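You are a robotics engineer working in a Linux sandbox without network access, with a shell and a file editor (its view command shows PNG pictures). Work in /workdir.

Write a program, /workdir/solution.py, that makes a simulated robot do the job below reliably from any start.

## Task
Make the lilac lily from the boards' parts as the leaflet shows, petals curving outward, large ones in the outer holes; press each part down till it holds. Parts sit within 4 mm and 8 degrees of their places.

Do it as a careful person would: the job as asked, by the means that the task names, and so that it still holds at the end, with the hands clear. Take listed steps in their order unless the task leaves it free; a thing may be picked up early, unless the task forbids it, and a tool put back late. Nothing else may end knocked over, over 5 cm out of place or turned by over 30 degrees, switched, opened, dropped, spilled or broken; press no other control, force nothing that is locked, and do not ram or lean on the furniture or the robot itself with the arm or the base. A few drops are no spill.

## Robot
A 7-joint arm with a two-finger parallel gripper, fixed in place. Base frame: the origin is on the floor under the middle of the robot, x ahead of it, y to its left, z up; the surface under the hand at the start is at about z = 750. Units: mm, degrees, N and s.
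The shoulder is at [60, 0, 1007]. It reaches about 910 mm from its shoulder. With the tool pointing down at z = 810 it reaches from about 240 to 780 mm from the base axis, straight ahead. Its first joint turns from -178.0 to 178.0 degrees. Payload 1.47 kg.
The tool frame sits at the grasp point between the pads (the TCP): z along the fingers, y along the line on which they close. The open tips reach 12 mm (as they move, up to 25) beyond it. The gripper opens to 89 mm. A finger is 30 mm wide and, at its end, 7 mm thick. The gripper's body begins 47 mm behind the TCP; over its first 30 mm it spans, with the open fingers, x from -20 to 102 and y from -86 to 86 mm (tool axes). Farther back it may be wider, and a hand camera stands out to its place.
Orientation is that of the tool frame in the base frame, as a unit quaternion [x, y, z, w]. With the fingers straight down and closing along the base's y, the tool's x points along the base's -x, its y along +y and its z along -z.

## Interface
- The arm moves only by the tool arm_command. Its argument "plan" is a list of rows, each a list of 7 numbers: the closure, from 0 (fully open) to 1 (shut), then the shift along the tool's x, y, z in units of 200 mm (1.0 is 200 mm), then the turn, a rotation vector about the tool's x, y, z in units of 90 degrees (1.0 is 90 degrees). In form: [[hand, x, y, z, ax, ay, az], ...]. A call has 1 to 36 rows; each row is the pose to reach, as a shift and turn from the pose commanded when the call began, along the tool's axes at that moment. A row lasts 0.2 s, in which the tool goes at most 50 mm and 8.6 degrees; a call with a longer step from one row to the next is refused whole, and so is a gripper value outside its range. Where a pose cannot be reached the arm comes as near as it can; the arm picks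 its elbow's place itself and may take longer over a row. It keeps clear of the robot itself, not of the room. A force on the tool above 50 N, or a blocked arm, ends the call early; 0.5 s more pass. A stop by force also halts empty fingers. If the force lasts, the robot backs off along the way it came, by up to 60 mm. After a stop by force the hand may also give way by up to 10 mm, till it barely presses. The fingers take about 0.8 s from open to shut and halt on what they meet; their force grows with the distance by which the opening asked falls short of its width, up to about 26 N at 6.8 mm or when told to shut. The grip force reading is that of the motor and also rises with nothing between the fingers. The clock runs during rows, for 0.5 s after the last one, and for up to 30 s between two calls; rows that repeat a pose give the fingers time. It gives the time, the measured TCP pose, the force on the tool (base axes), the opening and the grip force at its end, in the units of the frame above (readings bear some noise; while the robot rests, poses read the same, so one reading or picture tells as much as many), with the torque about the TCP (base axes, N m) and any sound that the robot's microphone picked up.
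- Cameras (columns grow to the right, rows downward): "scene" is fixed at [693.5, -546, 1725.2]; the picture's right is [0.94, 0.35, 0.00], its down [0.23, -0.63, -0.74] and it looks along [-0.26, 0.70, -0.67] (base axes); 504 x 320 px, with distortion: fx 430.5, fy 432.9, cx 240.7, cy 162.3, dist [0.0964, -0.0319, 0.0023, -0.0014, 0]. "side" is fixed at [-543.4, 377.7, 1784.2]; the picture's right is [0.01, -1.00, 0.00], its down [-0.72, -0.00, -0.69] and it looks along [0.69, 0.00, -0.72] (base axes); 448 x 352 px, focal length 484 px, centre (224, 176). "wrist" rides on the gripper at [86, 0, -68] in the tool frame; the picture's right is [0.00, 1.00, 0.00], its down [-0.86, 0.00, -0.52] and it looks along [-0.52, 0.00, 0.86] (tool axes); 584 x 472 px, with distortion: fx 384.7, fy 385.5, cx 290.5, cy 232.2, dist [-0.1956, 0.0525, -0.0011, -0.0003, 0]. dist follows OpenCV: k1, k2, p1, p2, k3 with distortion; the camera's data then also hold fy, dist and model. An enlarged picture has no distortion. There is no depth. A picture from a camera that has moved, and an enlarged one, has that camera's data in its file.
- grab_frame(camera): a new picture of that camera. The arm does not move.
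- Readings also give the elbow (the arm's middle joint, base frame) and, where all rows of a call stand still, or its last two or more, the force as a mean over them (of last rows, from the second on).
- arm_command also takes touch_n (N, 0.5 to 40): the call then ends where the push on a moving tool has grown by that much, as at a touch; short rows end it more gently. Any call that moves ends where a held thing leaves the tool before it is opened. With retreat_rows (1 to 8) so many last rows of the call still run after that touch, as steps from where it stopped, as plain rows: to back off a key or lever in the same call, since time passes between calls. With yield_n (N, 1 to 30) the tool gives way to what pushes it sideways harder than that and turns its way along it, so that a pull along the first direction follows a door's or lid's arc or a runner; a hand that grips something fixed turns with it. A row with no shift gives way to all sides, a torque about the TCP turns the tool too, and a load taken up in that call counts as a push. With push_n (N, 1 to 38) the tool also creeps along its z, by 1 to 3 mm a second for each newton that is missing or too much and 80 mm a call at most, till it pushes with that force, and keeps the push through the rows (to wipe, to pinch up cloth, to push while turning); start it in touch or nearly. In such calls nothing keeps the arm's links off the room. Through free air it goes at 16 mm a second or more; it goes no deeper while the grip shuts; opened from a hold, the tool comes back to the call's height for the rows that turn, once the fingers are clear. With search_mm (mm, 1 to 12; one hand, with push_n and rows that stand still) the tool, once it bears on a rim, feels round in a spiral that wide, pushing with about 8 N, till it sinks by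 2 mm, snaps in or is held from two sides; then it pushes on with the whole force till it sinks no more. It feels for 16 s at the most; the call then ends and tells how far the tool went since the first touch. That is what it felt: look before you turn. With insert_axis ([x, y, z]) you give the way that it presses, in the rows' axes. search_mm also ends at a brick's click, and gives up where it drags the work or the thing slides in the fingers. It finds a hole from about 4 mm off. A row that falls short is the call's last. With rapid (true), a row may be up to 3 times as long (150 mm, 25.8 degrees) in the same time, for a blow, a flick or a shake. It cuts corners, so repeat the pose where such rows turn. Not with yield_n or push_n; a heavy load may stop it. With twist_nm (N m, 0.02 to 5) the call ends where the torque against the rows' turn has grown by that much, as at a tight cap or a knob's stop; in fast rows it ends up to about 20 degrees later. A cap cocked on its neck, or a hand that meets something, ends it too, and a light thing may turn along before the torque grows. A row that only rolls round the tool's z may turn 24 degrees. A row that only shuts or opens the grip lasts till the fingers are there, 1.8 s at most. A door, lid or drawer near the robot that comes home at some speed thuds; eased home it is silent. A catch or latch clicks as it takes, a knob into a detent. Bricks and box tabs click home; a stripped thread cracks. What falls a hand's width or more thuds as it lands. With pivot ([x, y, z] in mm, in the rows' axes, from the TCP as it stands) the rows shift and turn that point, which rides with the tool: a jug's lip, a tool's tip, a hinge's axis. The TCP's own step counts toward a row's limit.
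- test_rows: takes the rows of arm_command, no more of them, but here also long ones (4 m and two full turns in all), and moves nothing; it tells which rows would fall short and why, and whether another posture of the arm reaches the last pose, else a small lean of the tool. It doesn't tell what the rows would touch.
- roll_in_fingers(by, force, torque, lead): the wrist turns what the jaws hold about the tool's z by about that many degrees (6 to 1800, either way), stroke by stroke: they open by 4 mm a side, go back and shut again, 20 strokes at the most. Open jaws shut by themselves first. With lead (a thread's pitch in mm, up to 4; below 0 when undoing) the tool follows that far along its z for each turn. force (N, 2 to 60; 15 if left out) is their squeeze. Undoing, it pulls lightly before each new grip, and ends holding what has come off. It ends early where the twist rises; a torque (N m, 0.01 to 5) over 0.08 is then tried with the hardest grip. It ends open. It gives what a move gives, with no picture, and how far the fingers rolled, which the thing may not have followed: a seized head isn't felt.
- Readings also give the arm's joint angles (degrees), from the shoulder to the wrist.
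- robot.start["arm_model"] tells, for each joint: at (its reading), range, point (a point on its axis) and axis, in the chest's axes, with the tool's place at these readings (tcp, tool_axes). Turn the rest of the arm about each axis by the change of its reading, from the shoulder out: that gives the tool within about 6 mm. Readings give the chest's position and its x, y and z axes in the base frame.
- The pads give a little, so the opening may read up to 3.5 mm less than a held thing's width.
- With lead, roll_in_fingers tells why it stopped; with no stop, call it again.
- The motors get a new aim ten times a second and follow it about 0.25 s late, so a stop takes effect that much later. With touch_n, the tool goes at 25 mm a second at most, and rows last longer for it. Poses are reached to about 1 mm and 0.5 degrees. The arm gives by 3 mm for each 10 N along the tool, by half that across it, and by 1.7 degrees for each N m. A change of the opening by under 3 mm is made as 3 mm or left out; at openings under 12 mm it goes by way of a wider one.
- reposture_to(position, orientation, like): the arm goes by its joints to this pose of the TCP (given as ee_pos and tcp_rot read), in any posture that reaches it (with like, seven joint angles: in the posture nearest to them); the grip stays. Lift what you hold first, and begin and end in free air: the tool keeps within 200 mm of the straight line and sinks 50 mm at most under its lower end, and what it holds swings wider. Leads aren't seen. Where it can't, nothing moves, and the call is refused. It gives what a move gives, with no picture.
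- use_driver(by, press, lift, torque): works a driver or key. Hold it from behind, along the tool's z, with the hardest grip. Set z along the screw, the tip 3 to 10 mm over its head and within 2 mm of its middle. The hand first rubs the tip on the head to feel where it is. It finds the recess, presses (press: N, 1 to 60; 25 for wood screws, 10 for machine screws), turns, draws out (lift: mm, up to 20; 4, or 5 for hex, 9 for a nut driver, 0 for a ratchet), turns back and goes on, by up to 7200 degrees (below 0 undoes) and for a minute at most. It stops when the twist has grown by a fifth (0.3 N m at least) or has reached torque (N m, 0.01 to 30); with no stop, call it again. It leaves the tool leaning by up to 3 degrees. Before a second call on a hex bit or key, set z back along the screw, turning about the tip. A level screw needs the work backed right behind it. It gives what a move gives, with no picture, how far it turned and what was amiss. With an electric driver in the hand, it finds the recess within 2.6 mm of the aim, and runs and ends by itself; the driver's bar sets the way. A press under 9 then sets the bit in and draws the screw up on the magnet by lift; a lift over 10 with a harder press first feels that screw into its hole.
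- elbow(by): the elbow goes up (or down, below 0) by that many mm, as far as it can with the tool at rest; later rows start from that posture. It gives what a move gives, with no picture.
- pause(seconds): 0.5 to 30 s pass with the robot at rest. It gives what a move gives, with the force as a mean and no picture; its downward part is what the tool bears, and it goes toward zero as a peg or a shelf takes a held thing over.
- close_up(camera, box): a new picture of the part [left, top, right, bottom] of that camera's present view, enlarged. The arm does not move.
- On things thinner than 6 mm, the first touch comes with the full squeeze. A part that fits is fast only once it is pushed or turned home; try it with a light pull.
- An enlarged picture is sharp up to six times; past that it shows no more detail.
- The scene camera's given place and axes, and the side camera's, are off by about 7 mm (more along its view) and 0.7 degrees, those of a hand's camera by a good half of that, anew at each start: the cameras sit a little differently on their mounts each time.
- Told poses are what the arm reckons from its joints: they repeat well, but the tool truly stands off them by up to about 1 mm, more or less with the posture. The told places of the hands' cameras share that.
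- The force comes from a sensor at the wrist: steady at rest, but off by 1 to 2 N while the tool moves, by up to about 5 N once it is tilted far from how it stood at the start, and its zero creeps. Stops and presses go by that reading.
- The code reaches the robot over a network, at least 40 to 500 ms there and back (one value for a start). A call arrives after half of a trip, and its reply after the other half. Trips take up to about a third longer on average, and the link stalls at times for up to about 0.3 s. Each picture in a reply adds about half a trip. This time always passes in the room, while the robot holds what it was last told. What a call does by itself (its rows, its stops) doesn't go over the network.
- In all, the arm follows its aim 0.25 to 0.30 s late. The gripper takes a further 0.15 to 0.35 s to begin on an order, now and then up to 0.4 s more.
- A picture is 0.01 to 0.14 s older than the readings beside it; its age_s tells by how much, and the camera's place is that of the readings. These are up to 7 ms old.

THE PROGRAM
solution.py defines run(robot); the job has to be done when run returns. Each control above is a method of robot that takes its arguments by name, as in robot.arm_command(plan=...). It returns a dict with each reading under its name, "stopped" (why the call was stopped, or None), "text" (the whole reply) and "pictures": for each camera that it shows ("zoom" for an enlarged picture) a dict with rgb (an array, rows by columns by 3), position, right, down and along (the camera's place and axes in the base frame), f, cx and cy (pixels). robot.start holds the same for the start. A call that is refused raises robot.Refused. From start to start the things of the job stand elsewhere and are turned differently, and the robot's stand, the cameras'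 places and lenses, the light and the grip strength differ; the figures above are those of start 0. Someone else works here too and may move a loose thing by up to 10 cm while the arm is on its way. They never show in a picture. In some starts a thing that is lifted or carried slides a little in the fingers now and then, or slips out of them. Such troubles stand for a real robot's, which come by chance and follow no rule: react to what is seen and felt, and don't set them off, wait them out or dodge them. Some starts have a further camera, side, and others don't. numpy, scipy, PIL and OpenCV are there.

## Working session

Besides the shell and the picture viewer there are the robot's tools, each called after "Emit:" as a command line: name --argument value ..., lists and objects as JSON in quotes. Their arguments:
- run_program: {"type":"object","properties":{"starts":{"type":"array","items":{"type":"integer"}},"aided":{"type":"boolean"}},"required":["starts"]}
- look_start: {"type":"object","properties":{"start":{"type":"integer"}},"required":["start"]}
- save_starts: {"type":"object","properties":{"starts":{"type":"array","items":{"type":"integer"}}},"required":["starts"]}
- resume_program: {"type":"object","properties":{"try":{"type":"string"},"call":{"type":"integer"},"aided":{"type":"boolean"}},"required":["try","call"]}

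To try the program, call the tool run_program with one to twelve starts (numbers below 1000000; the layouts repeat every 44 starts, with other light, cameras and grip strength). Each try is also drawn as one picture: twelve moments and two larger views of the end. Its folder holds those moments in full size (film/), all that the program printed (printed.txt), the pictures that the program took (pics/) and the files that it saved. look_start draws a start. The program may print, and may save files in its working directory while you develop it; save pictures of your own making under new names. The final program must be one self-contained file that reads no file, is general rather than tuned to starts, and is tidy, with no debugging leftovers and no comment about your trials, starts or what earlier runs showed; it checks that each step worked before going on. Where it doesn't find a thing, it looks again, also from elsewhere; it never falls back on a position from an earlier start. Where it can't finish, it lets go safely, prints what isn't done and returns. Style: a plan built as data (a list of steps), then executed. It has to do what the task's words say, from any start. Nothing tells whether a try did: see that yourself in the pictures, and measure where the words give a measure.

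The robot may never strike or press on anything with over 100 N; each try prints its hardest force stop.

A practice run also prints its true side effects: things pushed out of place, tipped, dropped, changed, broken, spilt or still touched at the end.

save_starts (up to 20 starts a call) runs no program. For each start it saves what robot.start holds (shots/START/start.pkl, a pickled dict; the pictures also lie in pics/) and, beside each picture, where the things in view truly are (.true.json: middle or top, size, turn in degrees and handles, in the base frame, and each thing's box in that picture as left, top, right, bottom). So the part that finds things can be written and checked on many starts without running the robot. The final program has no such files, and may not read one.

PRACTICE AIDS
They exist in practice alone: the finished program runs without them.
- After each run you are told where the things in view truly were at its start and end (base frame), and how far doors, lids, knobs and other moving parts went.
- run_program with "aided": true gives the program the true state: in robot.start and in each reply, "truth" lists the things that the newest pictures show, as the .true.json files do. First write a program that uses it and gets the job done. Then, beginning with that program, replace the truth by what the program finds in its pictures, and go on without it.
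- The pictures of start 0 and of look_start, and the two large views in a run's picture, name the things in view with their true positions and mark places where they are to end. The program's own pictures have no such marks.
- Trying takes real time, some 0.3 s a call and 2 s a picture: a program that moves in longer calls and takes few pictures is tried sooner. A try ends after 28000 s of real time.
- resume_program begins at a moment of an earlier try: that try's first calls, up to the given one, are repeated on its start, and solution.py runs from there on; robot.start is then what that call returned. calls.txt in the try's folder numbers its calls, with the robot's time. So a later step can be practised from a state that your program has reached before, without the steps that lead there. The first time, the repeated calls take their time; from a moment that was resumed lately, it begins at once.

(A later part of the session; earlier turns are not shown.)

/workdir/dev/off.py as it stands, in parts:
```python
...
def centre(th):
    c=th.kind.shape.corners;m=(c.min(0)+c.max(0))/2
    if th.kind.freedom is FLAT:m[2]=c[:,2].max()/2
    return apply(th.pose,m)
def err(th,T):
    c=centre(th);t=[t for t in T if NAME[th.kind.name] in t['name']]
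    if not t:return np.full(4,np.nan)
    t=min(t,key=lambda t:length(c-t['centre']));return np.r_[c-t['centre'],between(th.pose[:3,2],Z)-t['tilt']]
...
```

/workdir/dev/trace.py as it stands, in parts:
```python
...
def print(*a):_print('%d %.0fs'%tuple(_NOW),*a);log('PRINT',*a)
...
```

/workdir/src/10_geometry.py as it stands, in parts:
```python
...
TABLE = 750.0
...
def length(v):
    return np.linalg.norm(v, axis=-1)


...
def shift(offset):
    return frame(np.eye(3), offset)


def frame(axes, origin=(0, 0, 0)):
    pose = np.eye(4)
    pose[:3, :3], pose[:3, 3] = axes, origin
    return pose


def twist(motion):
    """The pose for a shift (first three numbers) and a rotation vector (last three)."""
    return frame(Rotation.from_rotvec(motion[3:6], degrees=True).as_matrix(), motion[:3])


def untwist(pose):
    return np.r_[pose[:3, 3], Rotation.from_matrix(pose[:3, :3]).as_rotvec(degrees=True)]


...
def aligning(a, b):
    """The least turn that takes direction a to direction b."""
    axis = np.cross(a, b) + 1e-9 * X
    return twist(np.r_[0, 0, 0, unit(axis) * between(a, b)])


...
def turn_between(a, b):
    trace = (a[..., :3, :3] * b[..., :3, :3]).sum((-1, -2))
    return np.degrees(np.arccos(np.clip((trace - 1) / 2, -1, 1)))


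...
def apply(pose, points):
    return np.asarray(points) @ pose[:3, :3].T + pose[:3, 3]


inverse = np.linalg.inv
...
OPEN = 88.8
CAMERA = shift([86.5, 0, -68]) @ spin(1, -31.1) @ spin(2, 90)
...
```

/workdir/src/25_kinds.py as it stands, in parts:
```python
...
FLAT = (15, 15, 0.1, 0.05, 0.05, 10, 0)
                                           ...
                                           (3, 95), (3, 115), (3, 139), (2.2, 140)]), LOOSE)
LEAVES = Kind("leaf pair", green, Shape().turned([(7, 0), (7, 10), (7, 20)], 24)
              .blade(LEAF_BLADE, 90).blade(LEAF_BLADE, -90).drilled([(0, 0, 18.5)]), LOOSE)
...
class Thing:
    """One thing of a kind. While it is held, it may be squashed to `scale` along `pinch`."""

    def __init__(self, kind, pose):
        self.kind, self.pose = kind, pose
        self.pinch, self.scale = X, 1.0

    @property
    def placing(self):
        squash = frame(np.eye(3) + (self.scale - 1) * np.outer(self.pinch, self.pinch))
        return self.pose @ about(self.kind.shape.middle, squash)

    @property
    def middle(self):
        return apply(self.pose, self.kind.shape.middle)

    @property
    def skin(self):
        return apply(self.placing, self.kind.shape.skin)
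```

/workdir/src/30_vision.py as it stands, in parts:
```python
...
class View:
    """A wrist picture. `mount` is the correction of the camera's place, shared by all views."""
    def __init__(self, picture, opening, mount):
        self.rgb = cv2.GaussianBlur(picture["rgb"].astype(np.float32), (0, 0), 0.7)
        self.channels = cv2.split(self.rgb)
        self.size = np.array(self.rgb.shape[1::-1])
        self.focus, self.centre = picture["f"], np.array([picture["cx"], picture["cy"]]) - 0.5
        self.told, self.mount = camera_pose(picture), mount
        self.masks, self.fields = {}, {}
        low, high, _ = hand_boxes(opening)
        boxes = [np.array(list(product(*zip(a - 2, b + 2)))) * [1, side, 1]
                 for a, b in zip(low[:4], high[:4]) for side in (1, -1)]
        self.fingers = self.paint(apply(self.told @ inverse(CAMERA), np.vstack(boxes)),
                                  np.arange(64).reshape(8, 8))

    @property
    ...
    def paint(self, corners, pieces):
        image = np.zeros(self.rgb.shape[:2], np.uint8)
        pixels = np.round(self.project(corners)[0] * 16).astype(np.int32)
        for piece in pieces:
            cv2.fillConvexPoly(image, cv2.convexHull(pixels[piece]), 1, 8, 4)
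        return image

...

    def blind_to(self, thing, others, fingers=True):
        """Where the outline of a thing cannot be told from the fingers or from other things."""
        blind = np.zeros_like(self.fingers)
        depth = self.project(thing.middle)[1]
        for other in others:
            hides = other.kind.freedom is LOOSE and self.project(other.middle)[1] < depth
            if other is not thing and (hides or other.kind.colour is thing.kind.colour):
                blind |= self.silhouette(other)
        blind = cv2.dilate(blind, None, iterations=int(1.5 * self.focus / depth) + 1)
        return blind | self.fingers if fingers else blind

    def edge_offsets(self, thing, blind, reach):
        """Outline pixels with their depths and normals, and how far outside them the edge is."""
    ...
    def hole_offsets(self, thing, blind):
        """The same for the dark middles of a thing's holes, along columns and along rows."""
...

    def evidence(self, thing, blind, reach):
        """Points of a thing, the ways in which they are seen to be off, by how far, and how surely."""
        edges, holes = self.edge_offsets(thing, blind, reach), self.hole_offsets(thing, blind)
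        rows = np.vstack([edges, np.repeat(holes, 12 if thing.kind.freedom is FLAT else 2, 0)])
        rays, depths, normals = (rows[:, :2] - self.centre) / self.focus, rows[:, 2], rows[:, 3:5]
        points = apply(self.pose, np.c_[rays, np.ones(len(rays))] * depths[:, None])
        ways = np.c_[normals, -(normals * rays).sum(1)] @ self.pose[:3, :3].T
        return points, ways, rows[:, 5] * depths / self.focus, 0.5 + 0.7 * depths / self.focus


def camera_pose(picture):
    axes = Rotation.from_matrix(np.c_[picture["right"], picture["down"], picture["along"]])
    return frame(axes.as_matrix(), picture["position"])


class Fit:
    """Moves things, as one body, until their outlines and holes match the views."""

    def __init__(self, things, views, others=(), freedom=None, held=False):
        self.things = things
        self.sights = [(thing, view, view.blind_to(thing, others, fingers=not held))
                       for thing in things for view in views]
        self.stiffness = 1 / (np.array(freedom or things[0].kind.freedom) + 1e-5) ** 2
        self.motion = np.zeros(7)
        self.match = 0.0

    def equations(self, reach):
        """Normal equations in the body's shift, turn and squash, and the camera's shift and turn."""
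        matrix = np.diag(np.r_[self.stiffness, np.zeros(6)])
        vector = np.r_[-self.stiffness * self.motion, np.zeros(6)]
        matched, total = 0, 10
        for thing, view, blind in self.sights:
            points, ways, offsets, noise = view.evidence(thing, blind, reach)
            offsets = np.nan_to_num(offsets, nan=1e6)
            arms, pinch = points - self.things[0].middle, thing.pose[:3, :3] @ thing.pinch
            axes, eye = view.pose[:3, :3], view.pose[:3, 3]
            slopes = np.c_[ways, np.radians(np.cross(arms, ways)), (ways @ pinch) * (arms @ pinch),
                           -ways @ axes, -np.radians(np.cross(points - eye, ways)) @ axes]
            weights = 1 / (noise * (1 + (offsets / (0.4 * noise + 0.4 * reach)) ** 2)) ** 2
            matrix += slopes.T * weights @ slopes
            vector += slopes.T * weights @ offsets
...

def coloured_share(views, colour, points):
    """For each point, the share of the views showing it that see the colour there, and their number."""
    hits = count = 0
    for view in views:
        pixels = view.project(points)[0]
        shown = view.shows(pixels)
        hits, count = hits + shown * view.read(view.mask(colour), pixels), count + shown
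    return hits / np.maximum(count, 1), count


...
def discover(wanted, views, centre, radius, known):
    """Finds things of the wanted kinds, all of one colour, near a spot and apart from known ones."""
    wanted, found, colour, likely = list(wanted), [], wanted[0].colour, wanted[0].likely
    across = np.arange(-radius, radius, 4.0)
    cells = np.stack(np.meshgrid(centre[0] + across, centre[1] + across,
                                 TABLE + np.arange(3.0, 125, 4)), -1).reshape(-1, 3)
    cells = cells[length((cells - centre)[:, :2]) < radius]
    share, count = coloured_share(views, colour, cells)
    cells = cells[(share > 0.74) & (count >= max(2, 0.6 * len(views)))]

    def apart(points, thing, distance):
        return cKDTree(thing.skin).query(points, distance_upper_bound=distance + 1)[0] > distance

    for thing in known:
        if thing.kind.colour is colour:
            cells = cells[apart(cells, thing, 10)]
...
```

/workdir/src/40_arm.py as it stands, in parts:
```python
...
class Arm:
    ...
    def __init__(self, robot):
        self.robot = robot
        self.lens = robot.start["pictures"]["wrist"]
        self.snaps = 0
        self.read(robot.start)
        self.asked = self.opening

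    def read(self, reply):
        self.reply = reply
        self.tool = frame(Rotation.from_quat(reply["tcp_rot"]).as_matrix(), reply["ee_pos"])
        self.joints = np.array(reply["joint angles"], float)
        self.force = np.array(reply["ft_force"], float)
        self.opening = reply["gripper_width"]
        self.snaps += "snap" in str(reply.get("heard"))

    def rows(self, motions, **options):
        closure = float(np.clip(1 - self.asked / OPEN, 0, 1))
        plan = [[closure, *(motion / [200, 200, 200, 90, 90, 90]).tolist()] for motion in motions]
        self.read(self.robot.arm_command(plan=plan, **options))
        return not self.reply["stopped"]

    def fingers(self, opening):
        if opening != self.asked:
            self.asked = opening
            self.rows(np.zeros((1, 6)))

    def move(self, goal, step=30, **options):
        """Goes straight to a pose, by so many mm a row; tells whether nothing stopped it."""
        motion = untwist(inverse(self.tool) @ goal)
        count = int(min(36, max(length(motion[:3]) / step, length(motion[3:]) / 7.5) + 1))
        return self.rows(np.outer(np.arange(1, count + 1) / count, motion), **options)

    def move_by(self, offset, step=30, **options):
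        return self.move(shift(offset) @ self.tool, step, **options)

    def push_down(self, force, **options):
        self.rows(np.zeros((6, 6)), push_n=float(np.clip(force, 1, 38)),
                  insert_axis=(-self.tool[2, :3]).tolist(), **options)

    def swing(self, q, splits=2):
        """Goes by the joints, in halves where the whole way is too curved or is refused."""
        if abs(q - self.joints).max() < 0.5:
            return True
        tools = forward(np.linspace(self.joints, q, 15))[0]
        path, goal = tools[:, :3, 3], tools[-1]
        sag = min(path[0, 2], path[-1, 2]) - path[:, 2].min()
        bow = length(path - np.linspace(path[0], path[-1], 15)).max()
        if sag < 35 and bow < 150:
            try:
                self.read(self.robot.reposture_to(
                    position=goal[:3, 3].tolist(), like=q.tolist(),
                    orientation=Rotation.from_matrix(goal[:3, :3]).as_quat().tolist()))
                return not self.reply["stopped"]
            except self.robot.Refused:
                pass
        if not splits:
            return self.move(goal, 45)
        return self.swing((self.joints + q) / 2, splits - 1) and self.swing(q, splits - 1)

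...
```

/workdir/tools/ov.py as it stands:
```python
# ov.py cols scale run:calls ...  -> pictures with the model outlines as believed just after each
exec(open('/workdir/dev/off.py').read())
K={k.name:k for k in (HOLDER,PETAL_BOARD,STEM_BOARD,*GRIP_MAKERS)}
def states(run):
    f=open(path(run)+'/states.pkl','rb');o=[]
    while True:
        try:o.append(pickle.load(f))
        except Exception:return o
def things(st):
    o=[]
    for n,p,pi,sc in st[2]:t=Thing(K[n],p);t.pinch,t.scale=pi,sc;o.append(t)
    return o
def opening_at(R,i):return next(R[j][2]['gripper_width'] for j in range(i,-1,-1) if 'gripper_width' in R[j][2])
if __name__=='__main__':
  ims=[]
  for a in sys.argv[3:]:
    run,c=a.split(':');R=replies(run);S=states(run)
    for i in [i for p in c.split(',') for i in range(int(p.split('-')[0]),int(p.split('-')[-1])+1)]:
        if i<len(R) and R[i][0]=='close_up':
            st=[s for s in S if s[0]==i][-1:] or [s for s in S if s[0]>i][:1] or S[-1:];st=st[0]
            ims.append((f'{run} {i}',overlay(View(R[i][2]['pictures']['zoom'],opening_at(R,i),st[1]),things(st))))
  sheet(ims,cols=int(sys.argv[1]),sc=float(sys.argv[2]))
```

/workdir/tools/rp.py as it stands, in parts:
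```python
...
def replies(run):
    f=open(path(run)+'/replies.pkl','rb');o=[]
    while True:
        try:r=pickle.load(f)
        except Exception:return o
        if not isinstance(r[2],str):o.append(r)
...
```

View /workdir/view/a.png

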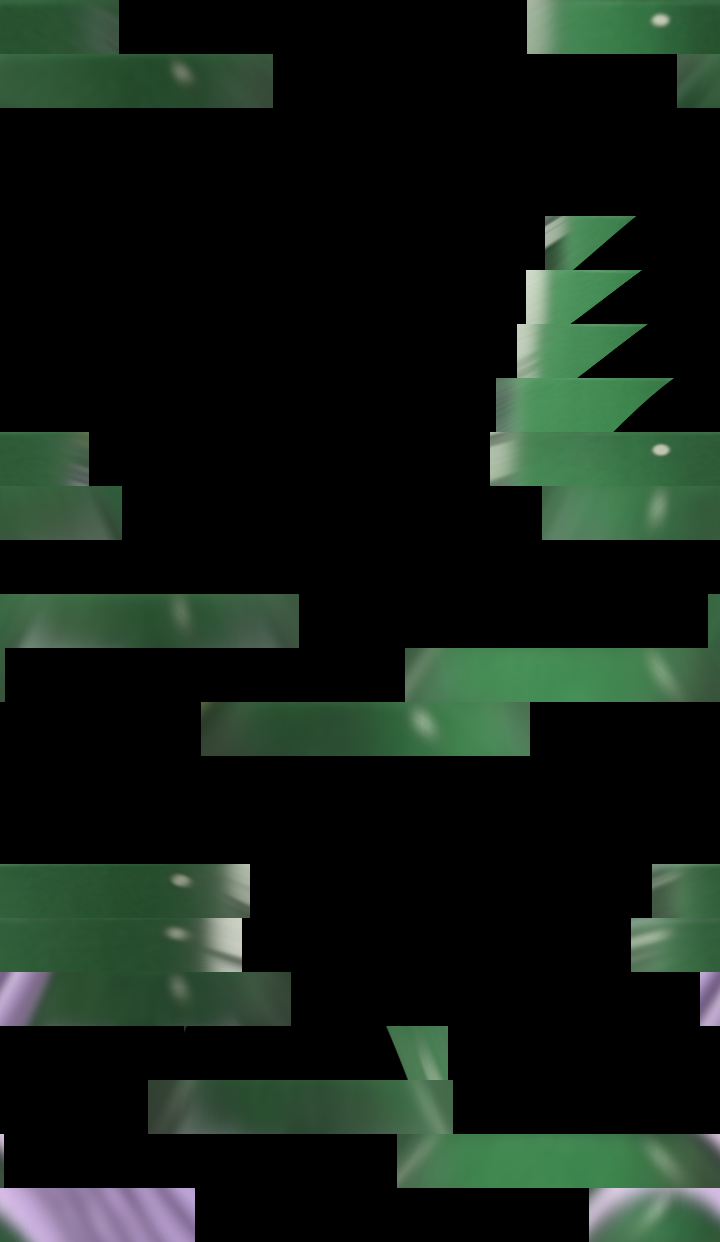

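```bash
cd /workdir
python - <<'E'
p='/workdir/src/30_vision.py';s=open(p).read()
s=s.replace('''        boxes = [np.array(list(product(*zip(a - 2, b + 2)))) * [1, side, 1]
                 for a, b in zip(low[:4], high[:4]) for side in (1, -1)]
        self.fingers = self.paint(apply(self.told @ inverse(CAMERA), np.vstack(boxes)),
                                  np.arange(64).reshape(8, 8))
''','''        boxes = [np.array(list(product(*zip(a - [2, 0.5, 2], b + 2)))) * [1, side, 1]
                 for a, b in zip(low[:4], high[:4]) for side in (1, -1)]
        corners, index = apply(self.told @ inverse(CAMERA), np.vstack(boxes)), np.arange(64).reshape(8, 8)
        self.fingers, self.finger_fronts = self.paint(corners, index), self.paint(corners, index[:, 4:])
''')
s=s.replace('''    def blind_to(self, thing, others, fingers=True):''','''    def blind_to(self, thing, others, held):''')
s=s.replace('''        return blind | self.fingers if fingers else blind''','''        return blind | (self.finger_fronts if held else self.fingers)''')
a=s.index('    def evidence(');b=s.index('def coloured_share')
s=s[:a]+'''    def evidence(self, thing, blind, reach):
        """Points of a thing, which are on its outline, and which way, how far and how surely they are off."""
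        edges, holes = self.edge_offsets(thing, blind, reach), self.hole_offsets(thing, blind)
        rows = np.vstack([edges, np.repeat(holes, 12 if thing.kind.freedom is FLAT else 2, 0)])
        rays, depths, normals = (rows[:, :2] - self.centre) / self.focus, rows[:, 2], rows[:, 3:5]
        points = apply(self.pose, np.c_[rays, np.ones(len(rays))] * depths[:, None])
        ways = np.c_[normals, -(normals * rays).sum(1)] @ self.pose[:3, :3].T
        pixel = depths / self.focus
        return points, np.arange(len(rows)) < len(edges), ways, rows[:, 5] * pixel, 0.5 + 0.7 * pixel


def camera_pose(picture):
    axes = Rotation.from_matrix(np.c_[picture["right"], picture["down"], picture["along"]])
    return frame(axes.as_matrix(), picture["position"])


class Fit:
    """Moves things, as one body, until their outlines and holes match the views.

    For a held thing, `pads` is the frame in which it can shift and turn.
    """

    def __init__(self, things, views, others=(), freedom=None, pads=None):
        self.things, self.pads = things, pads
        self.sights = [(thing, view, view.blind_to(thing, others, held=pads is not None))
                       for thing in things for view in views]
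        self.stiffness = 1 / (np.r_[freedom or things[0].kind.freedom, 0.08] + 1e-5) ** 2
        self.motion = np.zeros(8)
        self.match = 0.0

    @property
    def pivot(self):
        return shift(self.things[0].middle) if self.pads is None else self.pads

    def equations(self, reach):
        """Normal equations in the body's shift, turn, squash and swell, and the camera's shift and turn."""
        matrix = np.diag(np.r_[self.stiffness, np.zeros(6)])
        vector = np.r_[-self.stiffness * self.motion, np.zeros(6)]
        matched, total, pivot = 0, 10, self.pivot

        def leverage(pose):
            return np.c_[ways @ pose[:3, :3], np.radians(np.cross(points - pose[:3, 3], ways)) @ pose[:3, :3]]

        for thing, view, blind in self.sights:
            points, on_outline, ways, offsets, noise = view.evidence(thing, blind, reach)
            offsets = np.nan_to_num(offsets, nan=1e6) - on_outline * self.motion[7]
            pinch = thing.pose[:3, :3] @ thing.pinch
            slopes = np.c_[leverage(pivot), (ways @ pinch) * ((points - thing.middle) @ pinch),
                           on_outline, -leverage(view.pose)]
            weights = 1 / (noise * (1 + (offsets / (0.4 * noise + 0.4 * reach)) ** 2)) ** 2
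            matrix += slopes.T * weights @ slopes
            vector += slopes.T * weights @ offsets
            matched, total = matched + (abs(offsets) < noise).sum(), total + len(offsets)
        self.match = matched / total
        return matrix, vector

    def step(self, motion):
        self.motion += motion
        change = self.pivot @ twist(motion) @ inverse(self.pivot)
        for thing in self.things:
            thing.pose = change @ thing.pose
            thing.scale *= np.exp(motion[6])

    def solve(self, reach=6):
        """Returns the share of the visible outline that matches."""
        for span in [*np.geomspace(reach, 1, int(4 + reach / 2)), 1]:
            matrix, vector = self.equations(span)
            self.step(np.linalg.solve(matrix[:8, :8], vector[:8]))
        return self.match


def best_fit(thing, poses, views, others, reach=6, **how):
    """Fits a thing from one pose after another till it matches well; keeps the best, returns its match."""
    best, others = (-1, thing), [other for other in others if other is not thing]
    for pose in poses:
        trial = Thing(thing.kind, pose, thing.pinch, thing.scale)
        match = Fit([trial], views, others, **how).solve(reach)
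        if match > best[0] + 0.03:
            best = (match, trial)
        if match > thing.kind.likely + 0.25:
            break
    thing.pose, thing.scale = best[1].pose, best[1].scale
    return best[0]


def calibrate(mount, things, views, reach):
    """Fits the camera's mount together with all the things, and corrects it in place."""
    fits = [Fit([thing], views, things) for thing in things]
    stiffness = 1 / np.array([4, 4, 6, 0.5, 0.5, 0.5]) ** 2
    for span in np.geomspace(reach, 1, 8):
        total, pull, parts = np.diag(stiffness), -stiffness * untwist(mount), []
        for fit in fits:
            matrix, vector = fit.equations(span)
            parts.append(np.linalg.solve(matrix[:8, :8], np.c_[matrix[:8, 8:], vector[:8]]))
            total += matrix[8:, 8:] - matrix[8:, :8] @ parts[-1][:, :6]
            pull += vector[8:] - matrix[8:, :8] @ parts[-1][:, 6]
        motion = np.linalg.solve(total, pull)
        mount[:] = mount @ twist(motion)
        for fit, part in zip(fits, parts):
            fit.step(part[:, 6] - part[:, :6] @ motion)


'''+s[b:]
s=s.replace('''                                 TABLE + np.arange(3.0, 125, 4)), -1).reshape(-1, 3)
    cells = cells[length((cells - centre)[:, :2]) < radius]
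''','''                                 np.arange(TABLE + 3, centre[2] + 110, 4)), -1).reshape(-1, 3)
    cells = cells[length((cells - centre)[:, :2]) < np.where(cells[:, 2] < TABLE + 130, radius, 90)]
''')
open(p,'w').write(s)

p='/workdir/src/25_kinds.py';s=open(p).read()
s=s.replace('''    def __init__(self, kind, pose):
        self.kind, self.pose = kind, pose
        self.pinch, self.scale = X, 1.0
''','''    def __init__(self, kind, pose, pinch=X, scale=1.0):
        self.kind, self.pose, self.pinch, self.scale = kind, pose, pinch, scale
''')
s=s.replace('''    @property
    def middle(self):''','''    @property
    def foot(self):
        """The pose of its lower end, which a squash may shift and lean."""
        placing = self.placing
        return frame((aligning(self.pose[:3, 2], placing[:3, 2]) @ self.pose)[:3, :3], placing[:3, 3])

    @property
    def middle(self):''')
open(p,'w').write(s)

p='/workdir/src/40_arm.py';s=open(p).read()
a=s.index('    def rows(self');b=s.index('    def swing(')
s=s[:a]+'''    def rows(self, motions, **options):
        closure = float(np.clip(1 - self.asked / OPEN, 0, 1))
        plan = [[closure, *(motion / [200, 200, 200, 90, 90, 90]).tolist()] for motion in motions]
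        self.read(self.robot.arm_command(plan=plan, **options), self.aim @ twist(motions[-1]))
        return not self.reply["stopped"]

    def fingers(self, opening):
        if opening != self.asked:
            self.asked = opening
            self.rows(np.zeros((1, 6)))

    def move(self, goal, step=30, **options):
        """Goes straight to a pose, by so many mm a row; tells whether nothing stopped it."""
        motion = untwist(inverse(self.aim) @ goal)
        count = int(min(36, max(length(motion[:3]) / step, length(motion[3:]) / 7.5) + 1))
        return self.rows(np.outer(np.arange(1, count + 1) / count, motion), **options)

    def move_by(self, offset, step=30, **options):
        return self.move(shift(offset) @ self.aim, step, **options)

    def press(self, force, unloaded, **options):
        """Presses down, then eases off; `unloaded` is the upward force that is read in free air."""
        self.rows(np.zeros((6, 6)), push_n=float(np.clip(force + unloaded, 1, 38)),
                  insert_axis=(-self.tool[2, :3]).tolist(), **options)
        self.move_by(max(0, self.force[2] - unloaded) / 1.5 * Z)
        self.aim = self.tool

'''+s[b:]
s=s.replace('''        self.read(robot.start)
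''','''        self.read(robot.start, np.eye(4))
''')
s=s.replace('''    def read(self, reply):
        self.reply = reply
        self.tool = frame(Rotation.from_quat(reply["tcp_rot"]).as_matrix(), reply["ee_pos"])
''','''    def read(self, reply, aim):
        self.reply = reply
        self.tool = frame(Rotation.from_quat(reply["tcp_rot"]).as_matrix(), reply["ee_pos"])
        arrived = length((aim - self.tool)[:3, 3]) < 2.5 and turn_between(aim, self.tool) < 1.5
        self.aim = aim if arrived and not reply.get("stopped") else self.tool
''')
s=s.replace('''        self.opening = reply["gripper_width"]
''','''        self.opening, self.squeeze = reply["gripper_width"], reply["gripper_force"]
''')
s=s.replace('''.as_quat().tolist()))
''','''.as_quat().tolist()), goal)
''')
open(p,'w').write(s)
E
cat > /tmp/t.py <<'E'
import sys;__name__='x'
exec(open('/workdir/tools/ov.py').read())
for run in ('018_start0','018_start10','018_start23','018_start24'):
  R=replies(run);S=states(run)
  for kn in ('stem','calyx','leaf pair'):
    H=[s for s in S if s[5] is not None and s[2][-1][0]==kn and R[s[0]][0]=='close_up']
    if not H:continue
    i0=H[0][0];s0=[s for s in S if s[0]==i0-2][-1];r=R[i0-2][2];tl=lambda r:frame(Rotation.from_quat(r['tcp_rot']).as_matrix(),r['ee_pos'])
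    ih0=inverse(tl(r))@[t for t in things(s0) if t.kind.name==kn][0].pose
    for fr in [(1,1,1,3,4,3,.03),(.4,.4,.4,1.5,2,1.5,.02)]:
      ih=ih0;o=''
      for i in sorted({s[0] for s in H})[:3]:
        st=[s for s in H if s[0]==i][0];r=R[i-1][2];tool=tl(r);v=View(R[i][2]['pictures']['zoom'],r['gripper_width'],st[1]);T=things(st)
        t=Thing(K[kn],tool@ih,ih[1,:3],T[-1].scale if kn[0]=='l' else 1);f=Fit([t],[v],T[:-1],fr,tool@shift(12*Z));m=f.solve(8);ih=inverse(tool)@t.pose
        o+=' | %.2f %s sc%.2f sw%.2f'%(m,err(t,R[i][2]['truth']),t.scale,f.motion[7])
      print(run[-2:],kn[:4],o)
E
OMP_NUM_THREADS=1 python /tmp/t.py
```

```text
t0 stem  | 0.56 [-3.3  0.4 15.2  0.5] sc0.99 sw-0.02 | 0.56 [-2.4  0.3 15.   2.1] sc0.99 sw-0.02 | 0.60 [-1.9  0.6 15.1  2. ] sc0.99 sw-0.02
t0 stem  | 0.56 [-3.2  0.5 15.4  0.5] sc0.99 sw-0.05 | 0.53 [-2.3  0.3 15.3  2.4] sc0.99 sw-0.03 | 0.60 [-1.8  0.6 15.6  2.5] sc1.00 sw-0.02
t0 leaf  | 0.68 [-0.7 -0.6  0.5  0.5] sc0.67 sw0.00 | 0.70 [-0.7  0.7  0.4 -0.8] sc0.66 sw0.01 | 0.73 [-0.4 -0.8 -2.7 -1.3] sc0.68 sw0.03
t0 leaf  | 0.65 [-0.5 -0.8  0.1  0.6] sc0.67 sw0.00 | 0.68 [-0.7  0.3 -0.5 -0.3] sc0.66 sw0.05 | 0.60 [-0.2 -0.2 -5.4 -2.6] sc0.67 sw0.04
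10 stem  | 0.85 [ 0.5  0.7 -1.2 -1. ] sc1.00 sw-0.01 | 0.86 [ 1.1  1.2 -2.3  1.3] sc0.98 sw-0.04
10 stem  | 0.84 [ 0.5  0.7 -0.9 -0.9] sc1.00 sw-0.02 | 0.85 [ 1.1  1.1 -1.8  1. ] sc0.99 sw-0.07
10 caly  | 0.61 [ 1.2 -0.1  0.8  1.6] sc1.05 sw0.01 | 0.64 [-0.4 -0.3  0.6 -0.5] sc0.98 sw0.00
10 caly  | 0.53 [ 0.8 -0.1  0.6  1.7] sc1.04 sw0.01 | 0.64 [ 0.3 -0.2  0.2  0.2] sc0.99 sw-0.01
10 leaf  | 0.68 [ 1.3 -0.3  0.3  1.6] sc0.86 sw-0.02 | 0.66 [-0.   0.3  0.5  0.7] sc0.86 sw-0.03
10 leaf  | 0.71 [ 1.2 -0.3  0.3  0.6] sc0.87 sw-0.04 | 0.66 [-0.2  0.4  0.2  0.8] sc0.86 sw-0.05
23 stem  | 0.86 [-1.5  1.1  0.2 -0.7] sc0.98 sw-0.03 | 0.86 [-0.8  0.4 -1.   1.3] sc0.99 sw-0.03
23 stem  | 0.83 [-1.5  1.1 -0.2 -1. ] sc0.99 sw-0.04 | 0.82 [-0.8  0.5 -0.4  0.9] sc0.99 sw-0.03
23 leaf  | 0.66 [ 0.6  1.9 -2.  -4. ] sc0.78 sw-0.05 | 0.79 [-0.7 -0.1 -0.9 -3.1] sc0.66 sw0.01
23 leaf  | 0.60 [-0.1  2.  -2.3 -4. ] sc0.80 sw-0.07 | 0.78 [-0.8 -0.5 -0.9 -3.3] sc0.67 sw-0.01
24 stem  | 0.83 [-0.8 -0.1 -1.2 -0.8] sc1.00 sw-0.01 | 0.82 [-0.8 -0.6 -1.3  1.5] sc1.00 sw-0.00
24 stem  | 0.81 [-0.8 -0.1 -0.8 -0.5] sc1.00 sw-0.03 | 0.78 [-0.8 -0.6 -0.4  0.9] sc1.00 sw-0.01
```

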